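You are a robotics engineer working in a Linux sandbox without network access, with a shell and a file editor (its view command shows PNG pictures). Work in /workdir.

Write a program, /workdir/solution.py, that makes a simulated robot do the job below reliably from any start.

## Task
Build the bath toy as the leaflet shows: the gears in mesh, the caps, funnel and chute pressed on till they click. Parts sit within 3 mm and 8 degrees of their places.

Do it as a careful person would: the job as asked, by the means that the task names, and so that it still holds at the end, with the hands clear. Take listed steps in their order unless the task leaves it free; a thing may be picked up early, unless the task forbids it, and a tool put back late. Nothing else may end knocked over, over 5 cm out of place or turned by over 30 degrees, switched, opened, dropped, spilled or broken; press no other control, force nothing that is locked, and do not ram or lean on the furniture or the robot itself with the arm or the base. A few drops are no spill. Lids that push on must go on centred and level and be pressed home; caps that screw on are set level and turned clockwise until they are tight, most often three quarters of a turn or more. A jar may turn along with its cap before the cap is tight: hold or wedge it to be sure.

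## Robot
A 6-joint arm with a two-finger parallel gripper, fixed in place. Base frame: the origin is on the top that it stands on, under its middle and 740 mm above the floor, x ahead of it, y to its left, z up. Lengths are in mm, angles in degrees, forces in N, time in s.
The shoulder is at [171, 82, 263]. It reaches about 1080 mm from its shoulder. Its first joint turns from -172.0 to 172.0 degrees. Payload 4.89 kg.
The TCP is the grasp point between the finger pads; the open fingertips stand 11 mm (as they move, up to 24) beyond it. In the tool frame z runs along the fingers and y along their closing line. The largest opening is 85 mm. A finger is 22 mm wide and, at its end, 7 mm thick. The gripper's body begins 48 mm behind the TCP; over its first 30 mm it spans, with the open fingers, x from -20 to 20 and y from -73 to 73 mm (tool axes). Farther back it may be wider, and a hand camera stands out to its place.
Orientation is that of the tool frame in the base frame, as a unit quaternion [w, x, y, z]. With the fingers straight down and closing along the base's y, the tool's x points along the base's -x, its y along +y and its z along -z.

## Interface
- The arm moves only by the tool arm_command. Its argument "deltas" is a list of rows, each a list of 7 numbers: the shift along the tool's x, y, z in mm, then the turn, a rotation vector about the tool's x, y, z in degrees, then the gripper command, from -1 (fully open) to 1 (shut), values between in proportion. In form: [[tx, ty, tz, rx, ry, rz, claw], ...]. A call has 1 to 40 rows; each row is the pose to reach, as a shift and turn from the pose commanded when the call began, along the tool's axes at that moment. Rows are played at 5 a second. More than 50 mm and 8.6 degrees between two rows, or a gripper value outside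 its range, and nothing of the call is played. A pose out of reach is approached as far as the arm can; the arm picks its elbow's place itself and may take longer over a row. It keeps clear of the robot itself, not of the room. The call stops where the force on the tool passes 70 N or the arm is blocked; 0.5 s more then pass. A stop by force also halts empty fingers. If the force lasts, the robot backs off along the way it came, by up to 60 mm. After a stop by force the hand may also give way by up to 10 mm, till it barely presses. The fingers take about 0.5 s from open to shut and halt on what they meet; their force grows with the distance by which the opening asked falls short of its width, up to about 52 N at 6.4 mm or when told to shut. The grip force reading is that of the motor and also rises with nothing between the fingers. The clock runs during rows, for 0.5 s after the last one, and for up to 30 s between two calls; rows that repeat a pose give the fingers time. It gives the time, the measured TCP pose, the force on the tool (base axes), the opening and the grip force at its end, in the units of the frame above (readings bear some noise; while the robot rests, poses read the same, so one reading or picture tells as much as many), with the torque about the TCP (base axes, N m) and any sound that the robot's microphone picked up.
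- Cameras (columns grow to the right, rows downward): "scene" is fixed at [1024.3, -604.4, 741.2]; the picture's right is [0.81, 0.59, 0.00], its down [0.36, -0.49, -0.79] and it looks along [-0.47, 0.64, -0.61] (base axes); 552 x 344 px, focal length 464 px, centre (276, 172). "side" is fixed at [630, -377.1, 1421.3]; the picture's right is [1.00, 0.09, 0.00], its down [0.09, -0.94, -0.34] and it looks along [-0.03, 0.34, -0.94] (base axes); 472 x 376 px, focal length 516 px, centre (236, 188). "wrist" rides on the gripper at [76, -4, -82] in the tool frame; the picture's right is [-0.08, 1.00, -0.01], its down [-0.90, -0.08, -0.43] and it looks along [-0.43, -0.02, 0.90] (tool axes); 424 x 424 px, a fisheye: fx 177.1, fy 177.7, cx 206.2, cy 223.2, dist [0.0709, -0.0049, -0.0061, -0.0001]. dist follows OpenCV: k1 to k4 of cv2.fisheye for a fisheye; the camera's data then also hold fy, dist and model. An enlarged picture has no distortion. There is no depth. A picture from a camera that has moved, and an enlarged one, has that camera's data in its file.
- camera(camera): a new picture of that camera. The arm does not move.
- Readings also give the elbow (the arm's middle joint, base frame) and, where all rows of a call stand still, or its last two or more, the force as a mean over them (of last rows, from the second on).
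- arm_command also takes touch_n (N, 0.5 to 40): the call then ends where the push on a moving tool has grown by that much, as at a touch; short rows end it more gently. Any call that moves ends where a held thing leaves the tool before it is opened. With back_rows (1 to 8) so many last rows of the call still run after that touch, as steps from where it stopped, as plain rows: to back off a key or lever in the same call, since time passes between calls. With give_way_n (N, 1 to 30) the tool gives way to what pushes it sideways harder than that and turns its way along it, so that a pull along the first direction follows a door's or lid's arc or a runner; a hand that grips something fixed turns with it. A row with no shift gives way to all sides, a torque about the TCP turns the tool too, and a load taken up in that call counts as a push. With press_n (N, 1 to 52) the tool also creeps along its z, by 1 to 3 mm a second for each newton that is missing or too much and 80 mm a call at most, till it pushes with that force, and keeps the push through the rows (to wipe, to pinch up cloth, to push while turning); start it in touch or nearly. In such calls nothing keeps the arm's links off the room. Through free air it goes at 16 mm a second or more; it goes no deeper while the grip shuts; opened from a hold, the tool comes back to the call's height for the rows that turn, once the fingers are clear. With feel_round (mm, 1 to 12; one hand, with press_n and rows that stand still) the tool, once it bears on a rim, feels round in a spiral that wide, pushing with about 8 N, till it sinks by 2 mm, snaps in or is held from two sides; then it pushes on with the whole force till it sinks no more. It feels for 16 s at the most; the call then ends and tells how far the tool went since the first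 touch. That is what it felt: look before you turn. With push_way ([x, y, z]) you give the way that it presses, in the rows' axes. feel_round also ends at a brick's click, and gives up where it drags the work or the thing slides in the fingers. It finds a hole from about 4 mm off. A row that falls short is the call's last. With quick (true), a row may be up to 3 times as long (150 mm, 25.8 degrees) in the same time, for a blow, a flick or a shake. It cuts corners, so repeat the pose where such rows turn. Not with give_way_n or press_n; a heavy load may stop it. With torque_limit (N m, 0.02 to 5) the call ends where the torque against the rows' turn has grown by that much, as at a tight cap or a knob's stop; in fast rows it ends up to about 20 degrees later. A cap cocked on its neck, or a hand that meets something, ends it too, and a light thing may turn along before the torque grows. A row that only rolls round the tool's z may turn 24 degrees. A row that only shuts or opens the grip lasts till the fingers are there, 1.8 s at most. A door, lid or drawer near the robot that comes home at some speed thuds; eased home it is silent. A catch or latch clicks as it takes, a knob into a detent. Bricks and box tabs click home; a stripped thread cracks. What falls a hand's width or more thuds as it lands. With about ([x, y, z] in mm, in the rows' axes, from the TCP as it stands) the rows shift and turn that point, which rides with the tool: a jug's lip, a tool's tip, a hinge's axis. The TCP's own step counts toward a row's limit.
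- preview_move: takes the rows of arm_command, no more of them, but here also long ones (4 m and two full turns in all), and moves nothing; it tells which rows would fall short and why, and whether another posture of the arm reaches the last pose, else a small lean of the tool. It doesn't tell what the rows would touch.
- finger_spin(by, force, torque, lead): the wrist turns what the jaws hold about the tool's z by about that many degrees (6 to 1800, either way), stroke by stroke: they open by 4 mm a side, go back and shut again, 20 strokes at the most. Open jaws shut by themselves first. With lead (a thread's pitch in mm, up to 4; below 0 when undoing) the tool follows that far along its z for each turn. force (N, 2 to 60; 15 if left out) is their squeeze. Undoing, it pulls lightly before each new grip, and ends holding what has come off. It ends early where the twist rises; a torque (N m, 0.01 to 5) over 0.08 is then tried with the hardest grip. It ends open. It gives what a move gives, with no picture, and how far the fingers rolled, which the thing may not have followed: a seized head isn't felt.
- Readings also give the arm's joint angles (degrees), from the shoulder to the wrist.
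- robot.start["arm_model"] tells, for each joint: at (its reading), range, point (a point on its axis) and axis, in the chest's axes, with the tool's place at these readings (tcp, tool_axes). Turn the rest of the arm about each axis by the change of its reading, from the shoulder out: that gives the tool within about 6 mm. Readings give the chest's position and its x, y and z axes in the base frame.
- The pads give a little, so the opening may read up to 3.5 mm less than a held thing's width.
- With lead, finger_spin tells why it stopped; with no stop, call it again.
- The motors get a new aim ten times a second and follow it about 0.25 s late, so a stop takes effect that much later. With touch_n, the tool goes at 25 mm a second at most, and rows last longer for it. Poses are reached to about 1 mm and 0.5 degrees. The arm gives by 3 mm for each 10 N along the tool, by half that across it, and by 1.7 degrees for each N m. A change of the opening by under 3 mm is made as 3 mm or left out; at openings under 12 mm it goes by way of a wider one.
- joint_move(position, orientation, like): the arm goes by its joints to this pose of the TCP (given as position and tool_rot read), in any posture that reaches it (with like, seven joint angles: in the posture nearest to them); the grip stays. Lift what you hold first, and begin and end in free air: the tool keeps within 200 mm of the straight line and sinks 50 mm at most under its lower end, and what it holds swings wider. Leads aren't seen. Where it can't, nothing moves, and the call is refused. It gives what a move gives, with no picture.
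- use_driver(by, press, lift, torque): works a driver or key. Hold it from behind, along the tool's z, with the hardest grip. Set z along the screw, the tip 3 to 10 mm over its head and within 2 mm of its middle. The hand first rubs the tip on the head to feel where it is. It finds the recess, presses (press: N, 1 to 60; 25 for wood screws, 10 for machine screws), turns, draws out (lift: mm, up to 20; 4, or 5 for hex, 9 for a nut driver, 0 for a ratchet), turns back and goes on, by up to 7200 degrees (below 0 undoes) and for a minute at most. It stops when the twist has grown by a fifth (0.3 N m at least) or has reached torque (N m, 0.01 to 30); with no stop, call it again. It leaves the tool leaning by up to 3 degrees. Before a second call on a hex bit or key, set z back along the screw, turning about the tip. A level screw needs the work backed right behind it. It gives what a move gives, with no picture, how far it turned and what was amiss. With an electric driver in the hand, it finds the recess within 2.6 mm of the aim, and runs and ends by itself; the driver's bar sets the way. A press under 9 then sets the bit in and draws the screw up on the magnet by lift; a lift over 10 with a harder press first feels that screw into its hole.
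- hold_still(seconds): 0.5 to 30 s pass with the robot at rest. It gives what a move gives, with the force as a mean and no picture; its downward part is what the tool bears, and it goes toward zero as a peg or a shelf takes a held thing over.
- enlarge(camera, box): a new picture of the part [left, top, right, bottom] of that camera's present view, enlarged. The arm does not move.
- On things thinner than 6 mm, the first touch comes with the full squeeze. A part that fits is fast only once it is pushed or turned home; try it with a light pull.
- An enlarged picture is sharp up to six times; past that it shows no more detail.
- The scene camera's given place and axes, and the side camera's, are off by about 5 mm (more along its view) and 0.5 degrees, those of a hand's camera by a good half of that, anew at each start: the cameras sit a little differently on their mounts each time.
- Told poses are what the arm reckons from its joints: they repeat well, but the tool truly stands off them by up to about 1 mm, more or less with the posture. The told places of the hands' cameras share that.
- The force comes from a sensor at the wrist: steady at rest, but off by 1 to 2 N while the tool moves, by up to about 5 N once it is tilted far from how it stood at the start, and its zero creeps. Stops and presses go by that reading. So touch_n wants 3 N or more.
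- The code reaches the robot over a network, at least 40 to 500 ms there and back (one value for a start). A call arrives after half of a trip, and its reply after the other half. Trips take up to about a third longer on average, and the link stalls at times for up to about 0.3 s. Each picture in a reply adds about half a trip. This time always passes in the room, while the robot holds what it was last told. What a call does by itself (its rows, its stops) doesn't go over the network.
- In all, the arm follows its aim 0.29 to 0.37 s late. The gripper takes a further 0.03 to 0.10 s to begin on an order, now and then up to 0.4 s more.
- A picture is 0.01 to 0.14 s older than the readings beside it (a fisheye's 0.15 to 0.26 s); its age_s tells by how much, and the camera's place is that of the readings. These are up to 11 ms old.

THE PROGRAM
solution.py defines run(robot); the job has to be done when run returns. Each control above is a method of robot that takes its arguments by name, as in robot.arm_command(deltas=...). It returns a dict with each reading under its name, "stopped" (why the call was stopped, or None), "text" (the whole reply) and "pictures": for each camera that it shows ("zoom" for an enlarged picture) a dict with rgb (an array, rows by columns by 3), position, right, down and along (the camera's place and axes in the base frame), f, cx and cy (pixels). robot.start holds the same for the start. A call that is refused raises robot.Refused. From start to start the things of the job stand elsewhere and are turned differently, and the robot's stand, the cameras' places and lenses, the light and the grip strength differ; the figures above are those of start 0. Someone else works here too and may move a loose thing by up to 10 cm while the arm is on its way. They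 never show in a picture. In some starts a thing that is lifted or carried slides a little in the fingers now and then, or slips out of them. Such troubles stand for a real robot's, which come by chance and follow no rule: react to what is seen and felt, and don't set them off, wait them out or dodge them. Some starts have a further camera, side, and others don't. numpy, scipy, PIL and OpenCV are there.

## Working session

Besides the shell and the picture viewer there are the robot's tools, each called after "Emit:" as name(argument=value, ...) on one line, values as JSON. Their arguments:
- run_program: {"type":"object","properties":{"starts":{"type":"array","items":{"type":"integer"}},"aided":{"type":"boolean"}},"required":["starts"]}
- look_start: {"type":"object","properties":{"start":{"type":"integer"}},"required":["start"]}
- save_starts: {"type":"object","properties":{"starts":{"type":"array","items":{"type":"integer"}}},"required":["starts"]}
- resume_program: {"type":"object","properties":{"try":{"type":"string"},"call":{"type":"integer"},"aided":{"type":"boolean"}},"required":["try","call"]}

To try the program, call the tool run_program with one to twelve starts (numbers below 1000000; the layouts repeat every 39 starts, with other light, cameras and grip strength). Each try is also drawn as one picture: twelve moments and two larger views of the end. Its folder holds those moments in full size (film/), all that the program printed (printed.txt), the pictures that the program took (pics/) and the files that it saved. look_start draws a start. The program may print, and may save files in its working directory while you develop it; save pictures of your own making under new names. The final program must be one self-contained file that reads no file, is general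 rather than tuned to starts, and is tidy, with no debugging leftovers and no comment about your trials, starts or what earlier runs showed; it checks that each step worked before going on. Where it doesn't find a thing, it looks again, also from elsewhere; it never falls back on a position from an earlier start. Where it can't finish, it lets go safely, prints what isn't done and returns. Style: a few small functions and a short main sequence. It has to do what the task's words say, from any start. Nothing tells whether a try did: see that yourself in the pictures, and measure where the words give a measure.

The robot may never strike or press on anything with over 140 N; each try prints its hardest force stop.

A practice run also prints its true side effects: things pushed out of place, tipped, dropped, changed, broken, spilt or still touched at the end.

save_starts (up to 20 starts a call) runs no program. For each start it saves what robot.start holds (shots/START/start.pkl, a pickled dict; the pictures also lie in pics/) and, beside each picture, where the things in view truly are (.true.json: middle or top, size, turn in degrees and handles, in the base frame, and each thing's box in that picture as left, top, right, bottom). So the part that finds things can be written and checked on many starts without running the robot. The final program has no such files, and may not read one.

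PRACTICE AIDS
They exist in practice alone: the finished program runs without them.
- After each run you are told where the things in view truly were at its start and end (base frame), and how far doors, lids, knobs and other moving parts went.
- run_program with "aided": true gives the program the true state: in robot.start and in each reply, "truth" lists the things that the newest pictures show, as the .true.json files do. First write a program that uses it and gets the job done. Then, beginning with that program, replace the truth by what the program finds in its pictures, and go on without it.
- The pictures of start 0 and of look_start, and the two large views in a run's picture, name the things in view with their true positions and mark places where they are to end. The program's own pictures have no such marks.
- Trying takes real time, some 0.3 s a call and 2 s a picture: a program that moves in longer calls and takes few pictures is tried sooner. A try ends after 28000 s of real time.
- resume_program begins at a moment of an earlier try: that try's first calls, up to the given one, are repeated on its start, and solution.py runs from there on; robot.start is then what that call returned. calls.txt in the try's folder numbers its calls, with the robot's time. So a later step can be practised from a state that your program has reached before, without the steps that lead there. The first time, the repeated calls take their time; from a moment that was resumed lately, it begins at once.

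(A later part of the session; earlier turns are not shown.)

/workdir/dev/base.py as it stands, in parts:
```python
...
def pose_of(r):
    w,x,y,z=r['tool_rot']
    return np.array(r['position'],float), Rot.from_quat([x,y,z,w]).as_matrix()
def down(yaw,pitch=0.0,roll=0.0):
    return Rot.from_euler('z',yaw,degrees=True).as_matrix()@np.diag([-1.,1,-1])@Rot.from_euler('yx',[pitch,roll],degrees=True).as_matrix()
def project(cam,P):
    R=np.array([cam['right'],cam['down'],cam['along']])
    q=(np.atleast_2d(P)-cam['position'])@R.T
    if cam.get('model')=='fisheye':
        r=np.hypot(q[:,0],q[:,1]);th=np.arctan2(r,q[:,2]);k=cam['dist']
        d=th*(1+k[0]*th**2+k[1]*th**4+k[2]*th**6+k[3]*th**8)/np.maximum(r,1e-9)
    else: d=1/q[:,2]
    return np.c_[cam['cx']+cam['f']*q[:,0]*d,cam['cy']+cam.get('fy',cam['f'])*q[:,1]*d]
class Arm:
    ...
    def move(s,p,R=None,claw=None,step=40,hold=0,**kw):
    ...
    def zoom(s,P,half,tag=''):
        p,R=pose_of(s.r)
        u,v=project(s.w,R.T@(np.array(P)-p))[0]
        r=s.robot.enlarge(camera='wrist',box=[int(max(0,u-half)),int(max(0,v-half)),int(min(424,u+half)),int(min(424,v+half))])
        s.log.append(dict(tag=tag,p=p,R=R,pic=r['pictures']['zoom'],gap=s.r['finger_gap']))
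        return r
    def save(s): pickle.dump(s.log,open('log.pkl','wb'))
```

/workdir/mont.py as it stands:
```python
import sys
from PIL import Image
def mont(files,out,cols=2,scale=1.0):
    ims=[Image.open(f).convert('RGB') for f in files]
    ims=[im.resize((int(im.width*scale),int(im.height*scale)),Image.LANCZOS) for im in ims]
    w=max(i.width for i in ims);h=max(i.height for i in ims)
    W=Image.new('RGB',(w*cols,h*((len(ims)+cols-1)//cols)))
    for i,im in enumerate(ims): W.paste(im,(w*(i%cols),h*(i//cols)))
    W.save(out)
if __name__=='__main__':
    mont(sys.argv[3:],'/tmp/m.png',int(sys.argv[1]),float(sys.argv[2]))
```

Emit:
run_program(starts=[0])

```text
start 0: the program ran to its end; ended at 26 s after 23 calls; force stops 0; side effects: none; picture: runs/004_start0/film.png
truly, at the start (base frame, mm): paddle wheel middle [960.0, 80.0, 17.0], turned 166.0 degrees; large gear middle [724.0, 70.0, 17.0], turned 147.0 degrees; small gear middle [434.0, -98.0, 17.0], turned 122.0 degrees; hub cap middle [235.0, 299.0, 8.0], turned -19.0 degrees; hub cap middle [880.0, 45.0, 8.0], turned 155.0 degrees; hub cap middle [867.0, 170.0, 8.0], turned 54.0 degrees; toy funnel middle [339.0, 229.0, 15.0], turned -44.0 degrees; water chute middle [186.0, 48.0, 14.0], turned -107.0 degrees
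truly, at the end (base frame, mm): paddle wheel middle [960.0, 80.0, 17.0], turned 166.0 degrees; large gear middle [724.0, 70.0, 17.0], turned 147.0 degrees; small gear middle [434.0, -98.0, 17.0], turned 122.0 degrees; hub cap middle [235.0, 299.0, 8.0], turned -19.0 degrees; hub cap middle [880.0, 45.0, 8.0], turned 155.0 degrees; hub cap middle [867.0, 170.0, 8.0], turned 54.0 degrees; toy funnel middle [339.0, 229.0, 15.0], turned -44.0 degrees; water chute middle [186.0, 48.0, 14.0], turned -107.0 degrees; leaflet middle [720.0, 440.0, 134.0], turned -9.0 degrees
osition: [433.6, -97.6, 60.2]
tool_rot: [0.0, 0.0, 1.0, 0.0]
wrist_force: [-0.2, 0.3, -0.5]
wrist_torque: [-0.04, -0.02, 0.0]
finger_gap: 85.0
grasp_force: 0.1
joint angles: [-34.9, 17.1, 0.0, 142.4, 159.4, 90.0, -35.0]
elbow: [165.9, -66.0, 668.9]
joints allow a turn about the tool's z of: [210.0, -140.0]
chest position: [0.0, 0.0, 263.1]
chest axes: [[1.0, 0.0, 0.0], [0.0, 1.0, 0.0], [0.0, 0.0, 1.0]]
t: 9.5
position: [338.0, 229.0, 99.6]
tool_rot: [-0.003, -0.5, 0.866, -0.003]
wrist_force: [-0.4, -0.2, -0.7]
wrist_torque: [0.02, -0.07, -0.01]
finger_gap: 85.0
grasp_force: 0.0
joint angles: [17.9, 6.3, 0.0, 144.8, 150.9, 90.3, -42.1]
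elbow: [102.1, 20.9, 685.1]
joints allow a turn about the tool's z of: [210.0, -130.0]
chest position: [0.0, 0.0, 263.1]
chest axes: [[1.0, 0.0001, 0.0], [-0.0001, 1.0, 0.0], [0.0, 0.0, 1.0]]
t: 13.1
position: [338.8, 229.0, 100.1]
tool_rot: [-0.002, 0.26, 0.966, 0.0]
wrist_force: [-0.1, -0.3, -0.2]
wrist_torque: [0.04, -0.02, -0.01]
finger_gap: 85.0
grasp_force: 0.0
joint angles: [17.5, 6.2, 0.0, 144.9, 151.0, 89.9, 47.5]
elbow: [102.1, 19.8, 686.2]
joints allow a turn about the tool's z of: [120.0, -220.0]
chest position: [0.0, 0.0, 263.1]
chest axes: [[1.0, 0.0, 0.0], [0.0, 1.0, 0.0], [0.0, 0.0, 1.0]]
t: 16.4
position: [338.7, 228.9, 99.8]
tool_rot: [-0.002, 0.82, 0.573, 0.001]
wrist_force: [0.2, 0.2, -0.7]
wrist_torque: [-0.04, 0.02, -0.01]
finger_gap: 85.0
grasp_force: 0.0
joint angles: [17.4, 6.2, 0.0, 145.1, 151.3, 89.8, 127.6]
elbow: [102.1, 19.8, 686.2]
joints allow a turn about the tool's z of: [40.0, -300.0]
chest position: [0.0, 0.0, 263.1]
chest axes: [[1.0, 0.0, 0.0], [0.0, 1.0, 0.0], [0.0, 0.0, 1.0]]
1.43 times; it has an f, cx and cy of its own dict_keys(['stopped', 'text', '1.43 times; it has an f, cx and cy of its own', 'pictures']) {'position': array([493.1,  96. , 241.6]), 'right': array([0.0886, 0.996 , 0.0111]), 'down': array([ 0.9008, -0.0848,  0.4259]), 'along': array([ 0.4251, -0.0276, -0.9047]), 'f': 253.8, 'cx': 197.1, 'cy': 257.9, 'age_s': 0.214, 'rgb': (424, 424, 3)} 14.795545816421509
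t: 25.1
position: [959.5, 80.5, 99.5]
tool_rot: [-0.003, 0.002, 1.0, -0.001]
wrist_force: [-0.4, 0.4, 0.1]
wrist_torque: [-0.07, -0.06, -0.01]
finger_gap: 85.0
grasp_force: 0.1
joint angles: [-3.4, 72.6, 0.0, 24.5, 96.8, 90.1, -3.2]
elbow: [464.9, -17.0, 389.9]
joints allow a turn about the tool's z of: [170.0, -170.0]
chest position: [0.0, 0.0, 263.1]
chest axes: [[1.0, 0.0, 0.0], [0.0, 1.0, 0.0], [0.0, 0.0, 1.0]]
```

```bash
cd /workdir; d=$(ls -d runs/* | tail -1); ls $d $d/pics; cat $d/printed.txt; python3 mont.py 4 1 $(ls $d/pics/*.png | grep -v 000_)
```

```text
runs/004_start0:
calls.txt
film
film.png
log.pkl
pics
printed.txt
solution.py

runs/004_start0/pics:
000_scene.json
000_scene.png
000_side.json
000_side.png
000_wrist.json
000_wrist.png
002_wrist.json
002_wrist.png
003_zoom.json
003_zoom.png
004_scene.json
004_scene.png
005_zoom.json
005_zoom.png
007_wrist.json
007_wrist.png
008_zoom.json
008_zoom.png
012_zoom.json
012_zoom.png
014_zoom.json
014_zoom.png
017_zoom.json
017_zoom.png
018_zoom.json
018_zoom.png
022_wrist.json
022_wrist.png
023_zoom.json
023_zoom.png
025_zoom.json
025_zoom.png
026_zoom.json
026_zoom.png
t: 2.7
position: [433.8, -98.0, 120.3]
tool_rot: [0.0, 0.0, 1.0, -0.001]
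wrist_force: [0.0, 0.2, 0.0]
wrist_torque: [-0.03, -0.01, 0.0]
finger_gap: 85.0
grasp_force: 0.1
joint angles: [-34.9, 5.6, 0.0, 140.1, 145.7, 90.1, -34.9]
elbow: [98.0, -18.1, 686.0]
joints allow a turn about the tool's z of: [210.0, -140.0]
chest position: [0.0, 0.0, 263.1]
chest axes: [[1.0, 0.0001, 0.0], [-0.0001, 1.0, 0.0], [0.0, 0.0, 1.0]] dict_keys(['stopped', 'text', 't', 'position', 'tool_rot', 'wrist_force', 'wrist_torque', 'finger_gap', 'grasp_force', 'joint angles', 'elbow', "joints allow a turn about the tool's z of", 'chest position', 'chest axes', 'pictures']) dict_keys([]) 1.299206256866455
taken dict_keys(['stopped', 'text', 'taken', 'pictures']) 1.9152181148529053
5.12 times; it has an f, cx and cy of its own dict_keys(['stopped', 'text', '5.12 times; it has an f, cx and cy of its own', 'pictures']) {'position': array([ 356.8, -102.7,  201.8]), 'right': array([0.0853, 0.9963, 0.0124]), 'down': array([ 0.9005, -0.0824,  0.427 ]), 'along': array([ 0.4264, -0.0254, -0.9042]), 'f': 906.4, 'cx': 169.3, 'cy': 261.7, 'age_s': 0.212, 'rgb': (424, 424, 3)} 2.3877789974212646
t: 5.0
position: [433.6, -97.6, 60.2]
tool_rot: [0.0, 0.0, 1.0, 0.0]
wrist_force: [-0.2, 0.3, -0.5]
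wrist_torque: [-0.04, -0.02, 0.0]
finger_gap: 85.0
grasp_force: 0.1
joint angles: [-34.9, 17.1, 0.0, 142.4, 159.4, 90.0, -35.0]
elbow: [165.9, -66.0, 668.9]
joints allow a turn about the tool's z of: [210.0, -140.0]
chest position: [0.0, 0.0, 263.1]
chest axes: [[1.0, 0.0, 0.0], [0.0, 1.0, 0.0], [0.0, 0.0, 1.0]]
t: 9.5
position: [338.0, 229.0, 99.6]
tool_rot: [-0.003, -0.5, 0.866, -0.003]
wrist_force: [-0.4, -0.2, -0.7]
wrist_torque: [0.02, -0.07, -0.01]
finger_gap: 85.0
grasp_force: 0.0
joint angles: [17.9, 6.3, 0.0, 144.8, 150.9, 90.3, -42.1]
elbow: [102.1, 20.9, 685.1]
joints allow a turn about the tool's z of: [210.0, -130.0]
chest position: [0.0, 0.0, 263.1]
chest axes: [[1.0, 0.0001, 0.0], [-0.0001, 1.0, 0.0], [0.0, 0.0, 1.0]]
t: 13.1
position: [338.8, 229.0, 100.1]
tool_rot: [-0.002, 0.26, 0.966, 0.0]
wrist_force: [-0.1, -0.3, -0.2]
wrist_torque: [0.04, -0.02, -0.01]
finger_gap: 85.0
grasp_force: 0.0
joint angles: [17.5, 6.2, 0.0, 144.9, 151.0, 89.9, 47.5]
elbow: [102.1, 19.8, 686.2]
joints allow a turn about the tool's z of: [120.0, -220.0]
chest position: [0.0, 0.0, 263.1]
chest axes: [[1.0, 0.0, 0.0], [0.0, 1.0, 0.0], [0.0, 0.0, 1.0]]
t: 16.4
position: [338.7, 228.9, 99.8]
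tool_rot: [-0.002, 0.82, 0.573, 0.001]
wrist_force: [0.2, 0.2, -0.7]
wrist_torque: [-0.04, 0.02, -0.01]
finger_gap: 85.0
grasp_force: 0.0
joint angles: [17.4, 6.2, 0.0, 145.1, 151.3, 89.8, 127.6]
elbow: [102.1, 19.8, 686.2]
joints allow a turn about the tool's z of: [40.0, -300.0]
chest position: [0.0, 0.0, 263.1]
chest axes: [[1.0, 0.0, 0.0], [0.0, 1.0, 0.0], [0.0, 0.0, 1.0]]
1.43 times; it has an f, cx and cy of its own dict_keys(['stopped', 'text', '1.43 times; it has an f, cx and cy of its own', 'pictures']) {'position': array([493.1,  96. , 241.6]), 'right': array([0.0886, 0.996 , 0.0111]), 'down': array([ 0.9008, -0.0848,  0.4259]), 'along': array([ 0.4251, -0.0276, -0.9047]), 'f': 253.8, 'cx': 197.1, 'cy': 257.9, 'age_s': 0.214, 'rgb': (424, 424, 3)} 14.795545816421509
t: 25.1
position: [959.5, 80.5, 99.5]
tool_rot: [-0.003, 0.002, 1.0, -0.001]
wrist_force: [-0.4, 0.4, 0.1]
wrist_torque: [-0.07, -0.06, -0.01]
finger_gap: 85.0
grasp_force: 0.1
joint angles: [-3.4, 72.6, 0.0, 24.5, 96.8, 90.1, -3.2]
elbow: [464.9, -17.0, 389.9]
joints allow a turn about the tool's z of: [170.0, -170.0]
chest position: [0.0, 0.0, 263.1]
chest axes: [[1.0, 0.0, 0.0], [0.0, 1.0, 0.0], [0.0, 0.0, 1.0]]
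```

View /tmp/m.png

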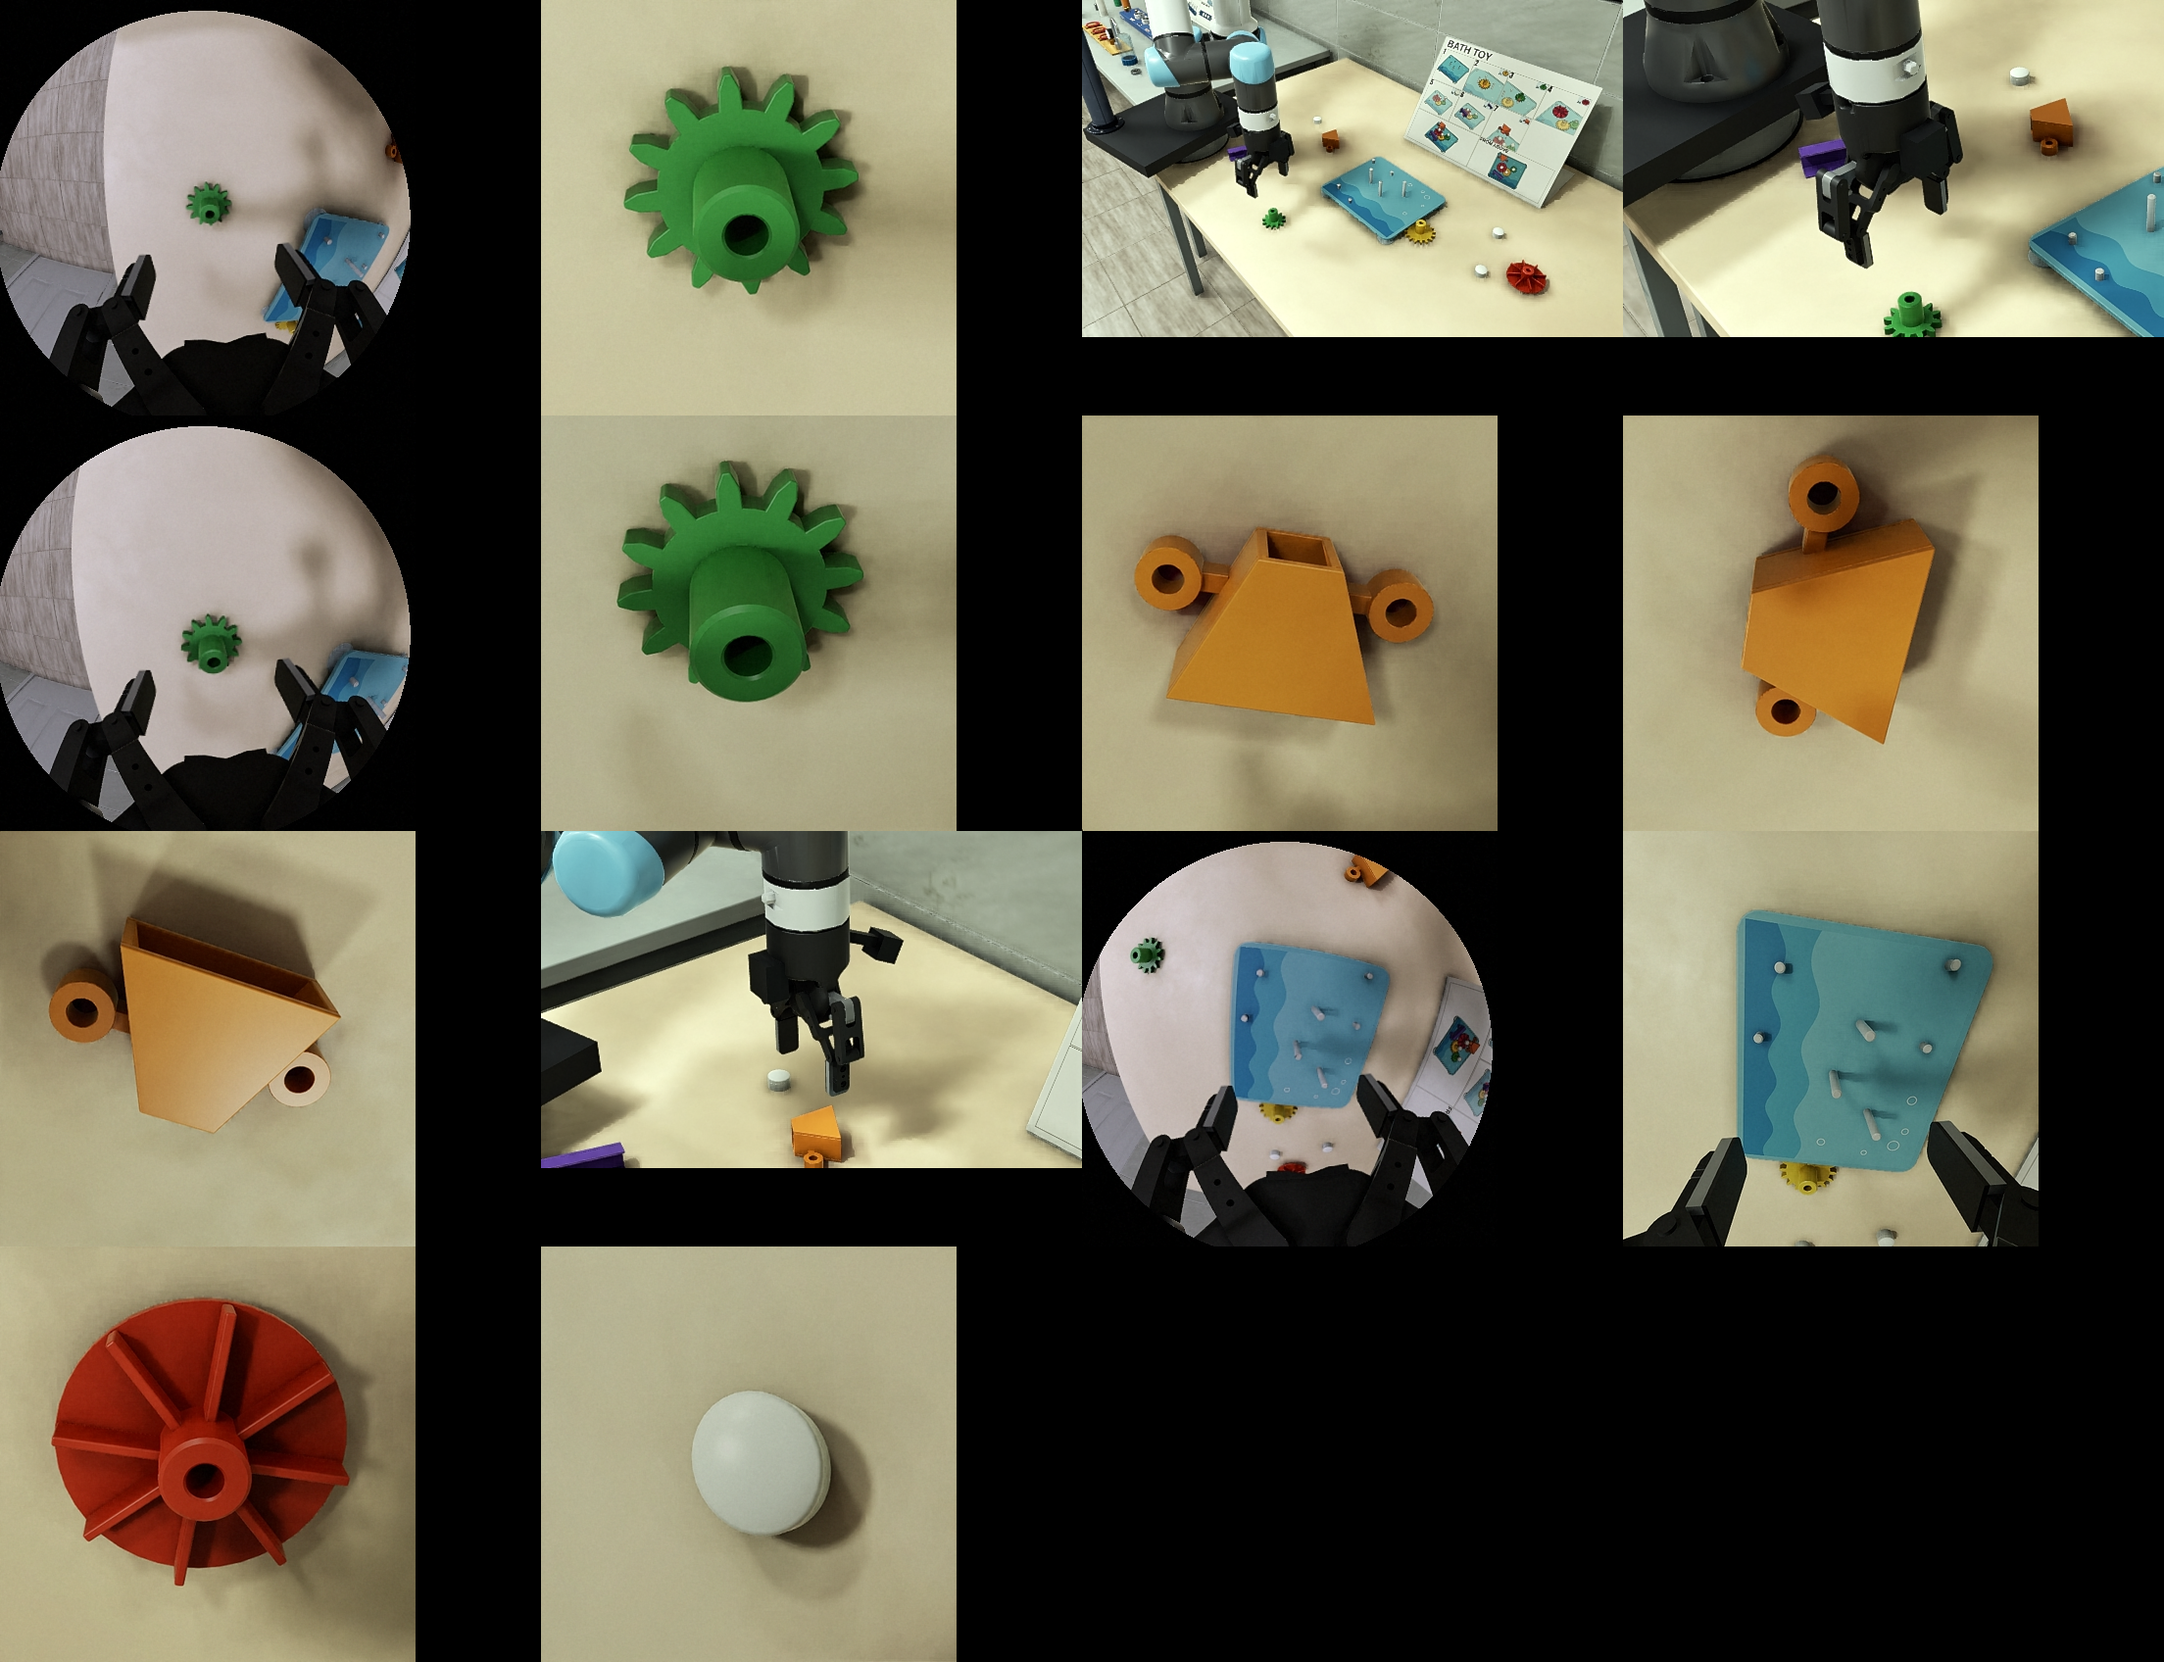

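```bash
cd /workdir; cat > dev/e2.py <<'E'
def view(a,P,yaw,pitch,dist,half,tag,off=25):
    R=down(yaw,pitch)
    d=R@np.array([-np.sin(np.radians(off)),0,np.cos(np.radians(off))])
    p=np.array(P)-dist*d-R@a.w['position']
    r=a.move(p,R,hold=2)
    if r['stopped']: print(tag,r['stopped'])
    a.zoom(P,half,tag)
def show(a,robot,P,z,tag,yaw=0):
    a.move([*P,120],down(yaw),claw=-1)
    a.move([*P,z],hold=1)
    r=a.move([*P,z],claw=1,hold=3);print(tag,r['finger_gap'],r['grasp_force'],r['wrist_force'])
    a.zoom([*P,z-10],70,tag+'_held')
    a.move([*P,150])
    Q=np.array([720,-190,370.])
    a.move(Q,down(-54))
    for pitch in (-38,-75):
        r=a.move(Q,down(-54,pitch),hold=2);print(r['stopped'],r['joint angles'])
        u,v=project(robot.start['pictures']['scene'],Q+a.R[:,2]*10)[0]
        z_=robot.enlarge(camera='scene',box=[int(u-50),int(v-36),int(u+50),int(v+36)])
        a.log.append(dict(tag=tag+'_scene',p=pose_of(r)[0],R=pose_of(r)[1],pic=z_['pictures']['zoom'],gap=r['finger_gap']))
    a.move(Q,down(-54))
    a.move([*P,150],down(yaw))
    a.move([*P,z+1],step=20)
    a.move([*P,z+1],claw=-1,hold=2)
    a.move([*P,150])
def run(robot):
    a=Arm(robot)
    B=[570,110,30]
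    for yaw,pitch in ((0,0),(-80,0),(-150,0),(-60,-20),(0,20),(60,-20),(120,0)):
        view(a,B,yaw,pitch,230,100,'board')
        for P in ([530,130,45],[580,85,45],[625,115,45],[490,60,25],[540,25,25],[510,190,25],[570,170,25]):
            a.zoom(P,35,'peg')
    for tag,P,half in (('sg',[434,-98,12],36),('lg',[724,70,12],42),('hc',[867,170,8],35),('tf',[339,229,15],50)):
        a.move([*a.p[:2],170])
        for yaw,pitch in ((0,0),(90,-20),(-90,0),(0,20)):
            view(a,P,yaw,pitch,200,half,tag)
    for yaw,pitch,off in ((0,0,25),(60,-20,25),(-60,0,25),(30,-25,45)):
        view(a,[960,80,12],yaw,pitch,210 if off<40 else 260,45,'pw',off)
    a.move([500,0,200],down(0))
    for yaw,pitch in ((170,-20),(130,-20),(100,-10)):
        view(a,[186,48,12],yaw,pitch,330,40,'wc')
    a.move([450,0,200],down(0))
    show(a,robot,[960,80],36,'pw')
    show(a,robot,[867,170],26,'hc')
    show(a,robot,[339,229],30,'tf',-44)
    a.save()
E
cat dev/base.py dev/e2.py > solution.py
```

```text
(no output)
```

Emit:
run_program(starts=[0])

```text
start 0: the program ran to its end; ended at 236 s after 160 calls; force stops 1, the hardest at 73 N; side effects: none; picture: runs/005_start0/film.png
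truly, at the start (base frame, mm): paddle wheel middle [960.0, 80.0, 17.0], turned 166.0 degrees; large gear middle [724.0, 70.0, 17.0], turned 147.0 degrees; small gear middle [434.0, -98.0, 17.0], turned 122.0 degrees; hub cap middle [235.0, 299.0, 8.0], turned -19.0 degrees; hub cap middle [880.0, 45.0, 8.0], turned 155.0 degrees; hub cap middle [867.0, 170.0, 8.0], turned 54.0 degrees; toy funnel middle [339.0, 229.0, 15.0], turned -44.0 degrees; water chute middle [186.0, 48.0, 14.0], turned -107.0 degrees
truly, at the end (base frame, mm): paddle wheel middle [988.0, 77.0, 17.0], turned -160.0 degrees; large gear middle [724.0, 70.0, 17.0], turned 147.0 degrees; small gear middle [434.0, -98.0, 17.0], turned 122.0 degrees; hub cap middle [235.0, 299.0, 8.0], turned -19.0 degrees; hub cap middle [880.0, 45.0, 8.0], turned 155.0 degrees; hub cap middle [867.0, 170.0, 8.0], turned 54.0 degrees; toy funnel middle [339.0, 229.0, 15.0], turned -44.0 degrees; water chute middle [186.0, 48.0, 14.0], turned -107.0 degrees
pw 0.0 42.0 [-0.8, 1.5, 12.5]
None [-20.2, 16.6, 0.0, 98.2, 147.6, 110.3, 27.8]
None [-14.9, 29.9, 0.0, 108.5, 209.2, 127.5, 11.8]
hc 24.2 52.3 [-0.3, -0.1, 0.4]
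None [-20.4, 16.5, 0.0, 98.3, 148.0, 109.9, 27.5]
None [-15.0, 29.8, 0.0, 108.6, 209.3, 127.4, 11.8]
tf 44.1 50.9 [-0.6, 0.1, 0.2]
None [-20.4, 16.4, 0.0, 98.4, 148.0, 109.7, 27.7]
None [-14.9, 30.0, 0.0, 108.4, 209.3, 127.8, 11.9]
```

```bash
cd /workdir; d=$(ls -d runs/* | tail -1); cat > dev/showlog.py <<'E'
import sys,pickle,re,numpy as np,cv2
def tile(ims,cols,out='/tmp/m.png',scale=1.0):
    ims=[cv2.resize(i,None,fx=scale,fy=scale,interpolation=cv2.INTER_AREA if scale<1 else cv2.INTER_CUBIC) for i in ims]
    h=max(i.shape[0] for i in ims);w=max(i.shape[1] for i in ims)
    W=np.zeros((h*((len(ims)+cols-1)//cols),w*cols,3),np.uint8)
    for k,i in enumerate(ims): W[h*(k//cols):h*(k//cols)+i.shape[0],w*(k%cols):w*(k%cols)+i.shape[1]]=i
    cv2.imwrite(out,W[...,::-1])
if __name__=='__main__':
    L=pickle.load(open(sys.argv[1]+'/log.pkl','rb'))
    ims=[cv2.putText(np.ascontiguousarray(l['pic']['rgb']).copy(),f"{k} {l['tag']}",(3,14),0,.5,(255,0,0)) for k,l in enumerate(L) if re.fullmatch(sys.argv[2],l['tag'])]
    tile(ims,int(sys.argv[3]),scale=float(sys.argv[4]) if len(sys.argv)>4 else 1)
E
python3 dev/showlog.py $d 'wc|.*_held|.*_scene' 3
```

```text
(no output)
```

View /tmp/m.png

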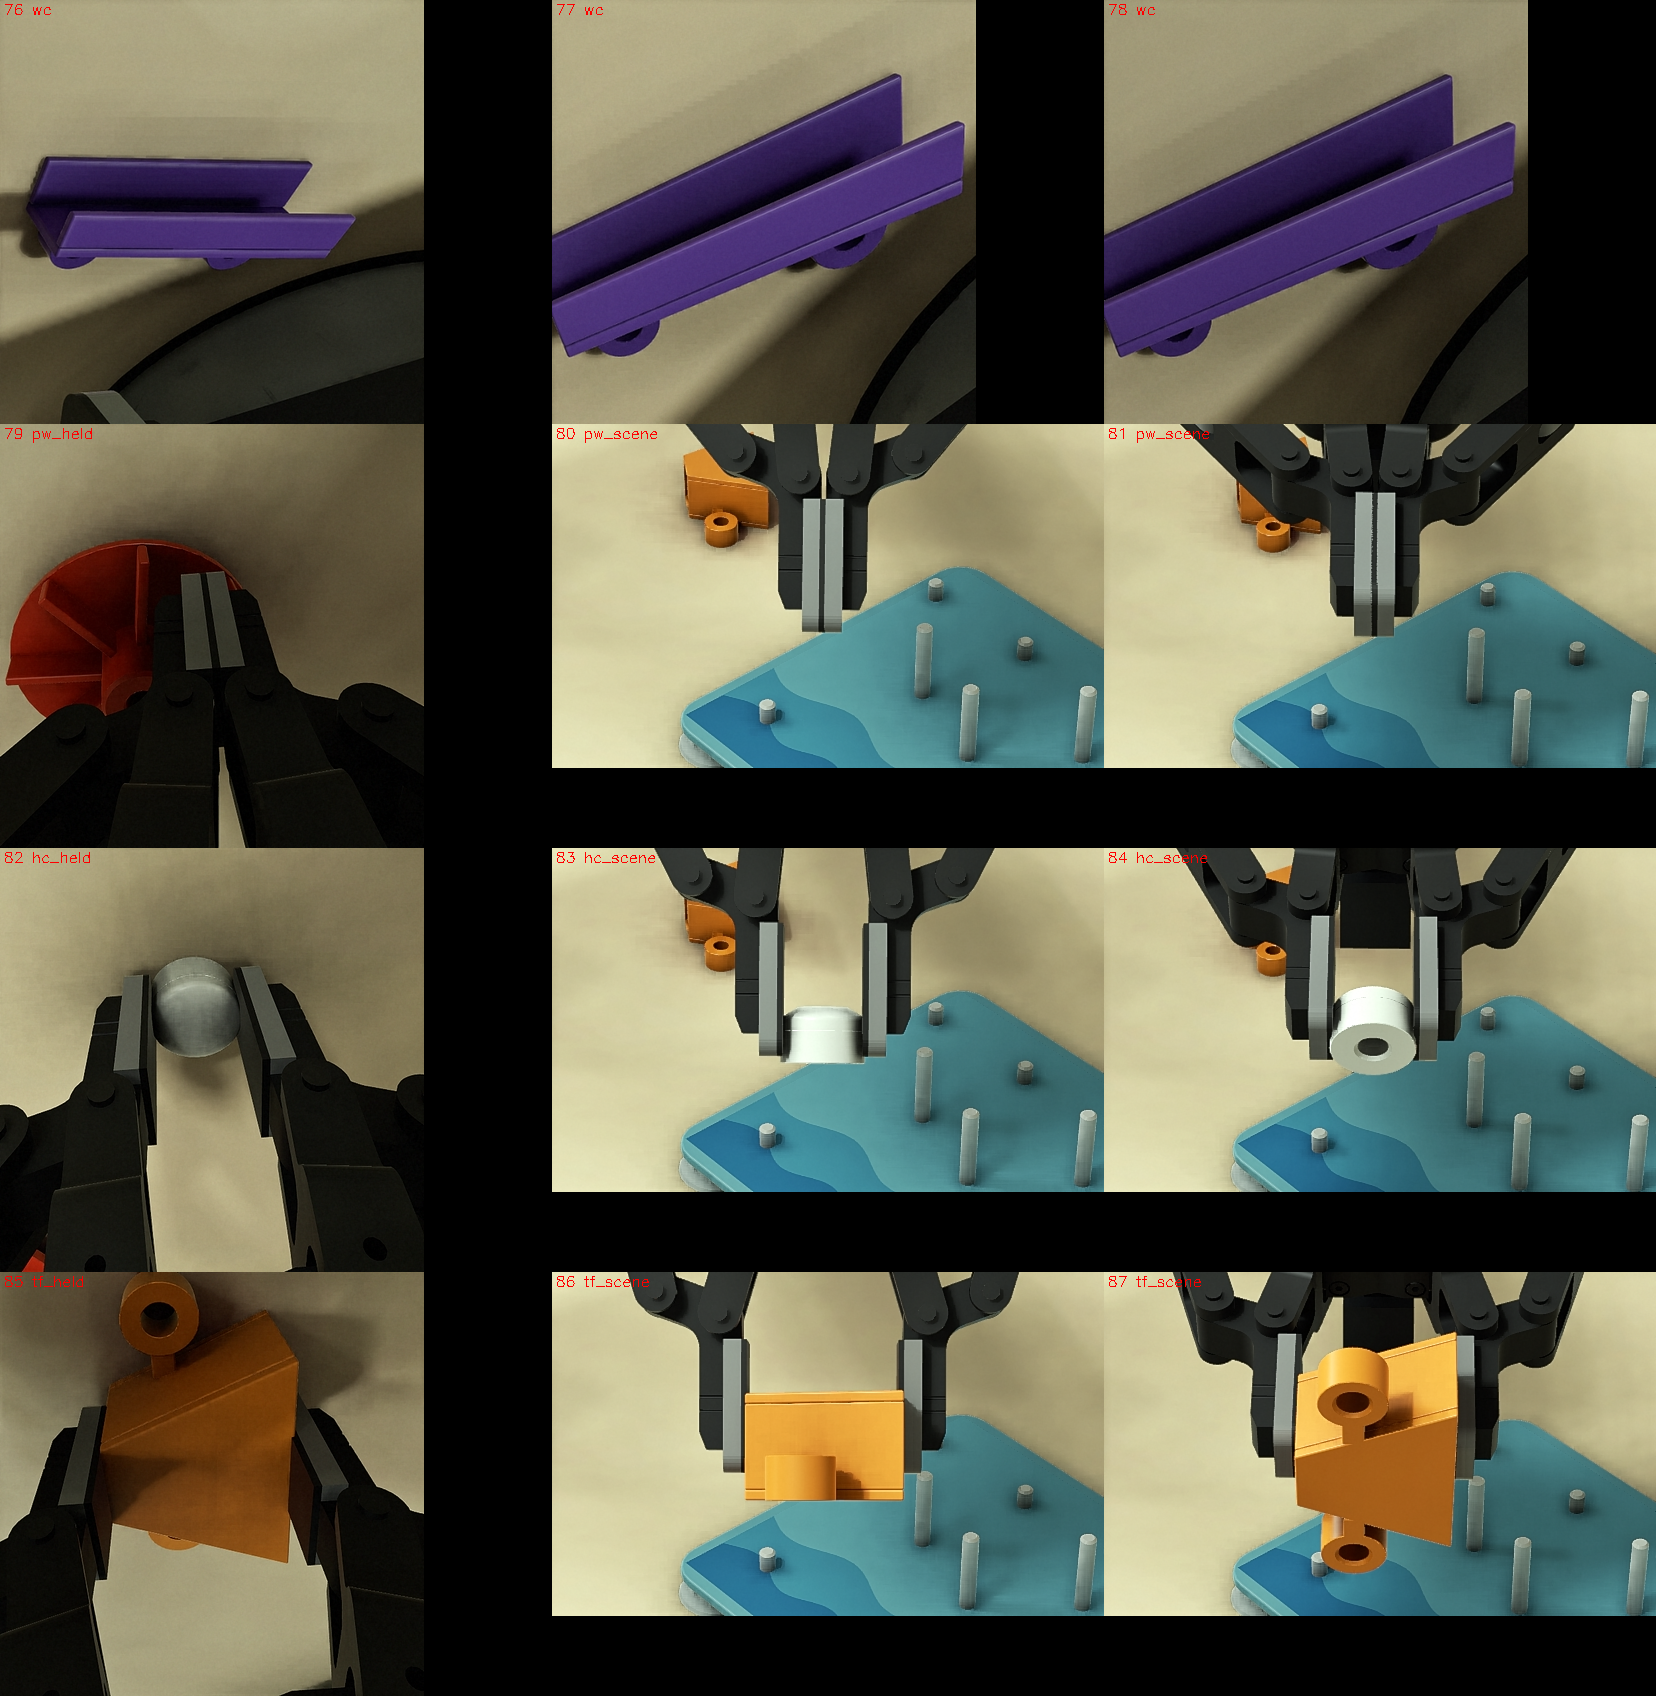

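```bash
cd /workdir; cat > /tmp/v.py <<'E'
import sys;sys.path.insert(0,'dev')
from showlog import *
L=pickle.load(open('runs/005_start0/log.pkl','rb'))
print([(k,l['tag']) for k,l in enumerate(L) if l['tag']!='peg'])
tile([L[k]['pic']['rgb'] for k in (73,74,75,61,2,4,26,35)],4)
E
python3 /tmp/v.py
```

```text
[(0, 'board'), (8, 'board'), (16, 'board'), (24, 'board'), (32, 'board'), (40, 'board'), (48, 'board'), (56, 'sg'), (57, 'sg'), (58, 'sg'), (59, 'sg'), (60, 'lg'), (61, 'lg'), (62, 'lg'), (63, 'lg'), (64, 'hc'), (65, 'hc'), (66, 'hc'), (67, 'hc'), (68, 'tf'), (69, 'tf'), (70, 'tf'), (71, 'tf'), (72, 'pw'), (73, 'pw'), (74, 'pw'), (75, 'pw'), (76, 'wc'), (77, 'wc'), (78, 'wc'), (79, 'pw_held'), (80, 'pw_scene'), (81, 'pw_scene'), (82, 'hc_held'), (83, 'hc_scene'), (84, 'hc_scene'), (85, 'tf_held'), (86, 'tf_scene'), (87, 'tf_scene')]
```

View /tmp/m.png

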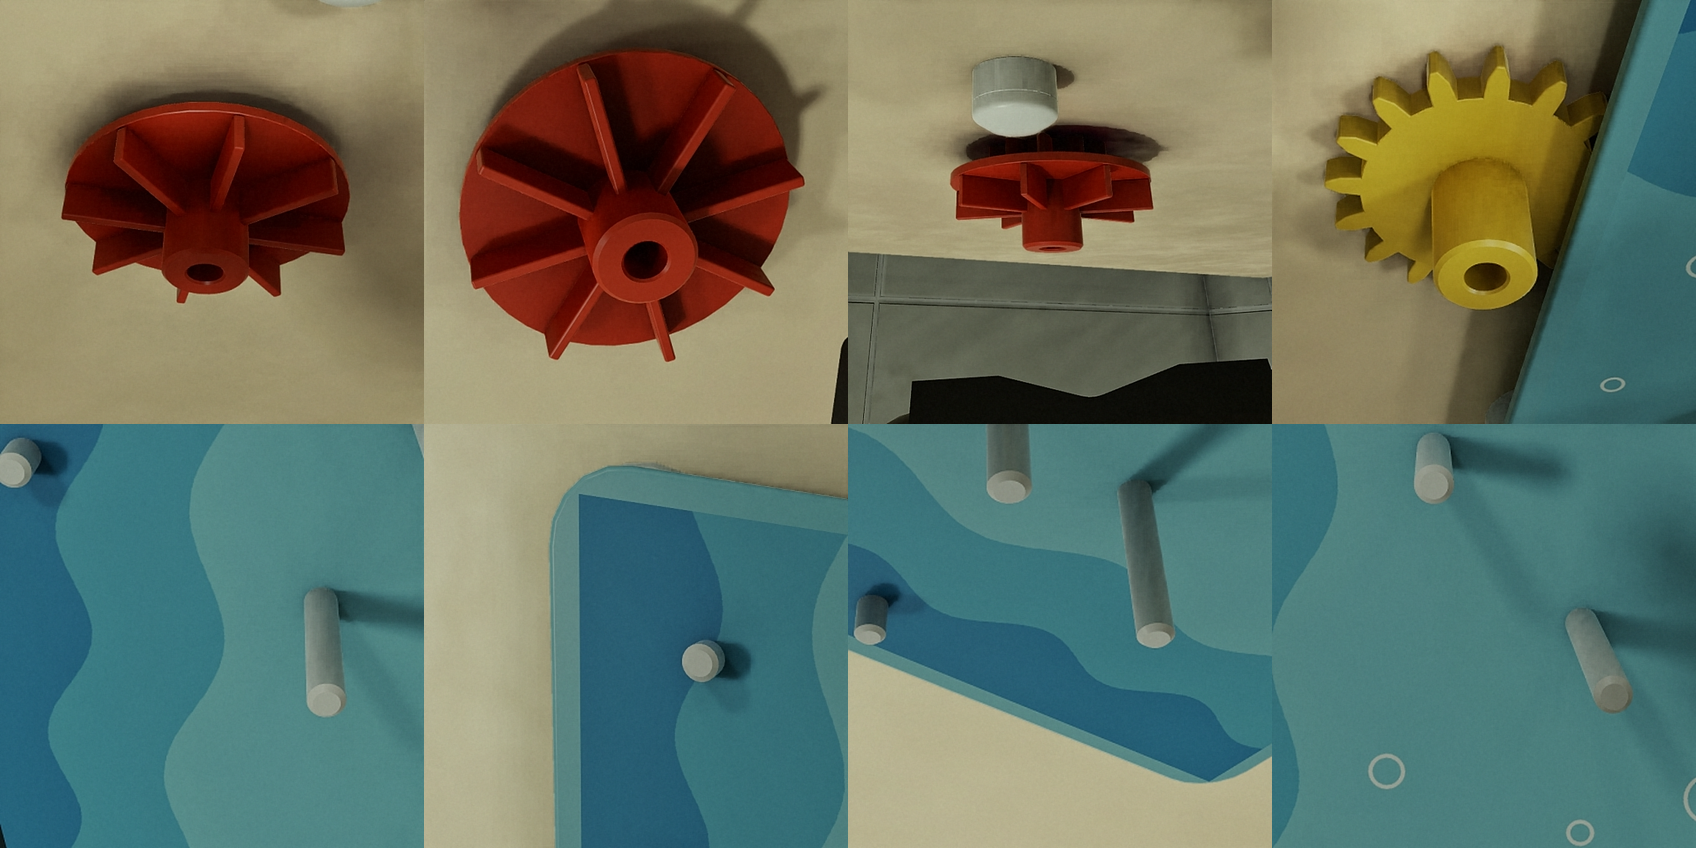

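```bash
cd /workdir; cat > dev/geo.py <<'E'
import sys;sys.path.insert(0,'/workdir/dev')
from base import *
from showlog import tile
def ortho(pic,c,yaw,half,res,z):
    g=np.arange(-half,half,res);X,Y=np.meshgrid(g,-g)
    a=np.radians(yaw)
    P=np.stack([c[0]+X*np.cos(a)-Y*np.sin(a),c[1]+X*np.sin(a)+Y*np.cos(a),0*X+z],-1)
    uv=project(pic,P.reshape(-1,3)).reshape(*X.shape,2).astype(np.float32)-.5
    return cv2.remap(np.ascontiguousarray(pic['rgb']),uv[...,0],uv[...,1],cv2.INTER_LINEAR)
def grid(im,half,res,step):
    o=im.copy()
    for v in np.arange(-(half//step)*step,half,step):
        k=int(round((v+half)/res));c=(255,0,0) if v==0 else (255,255,255)
        o[k,:]=c;o[:,k]=c
    return cv2.addWeighted(im,.7,o,.3,0)
E
cat > /tmp/v.py <<'E'
import sys;sys.path.insert(0,'dev')
from geo import *
L=pickle.load(open('runs/005_start0/log.pkl','rb'))
for z in range(14,30,2):
    ims=[ortho(L[k]['pic'],[590,125],-9,90,1,z).astype(float) for k in (0,8,16,48)]
    ims=[i/i.sum(-1,keepdims=True).clip(1) for i in ims]
    print(z,np.std(ims,0).mean())
tile([grid(ortho(L[0]['pic'],[590,125],-9,140,.35,20),140,.35,10),grid(ortho(L[71]['pic'],[339,229],-44,50,.125,30),50,.125,10)],2)
E
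python3 /tmp/v.py
```

```text
14 0.0077915381211909164
16 0.007732046706812566
18 0.007815617360572756
20 0.007962591999415758
22 0.008169560653840075
24 0.00845695250986237
26 0.008852708428760113
28 0.009342258514972463
```

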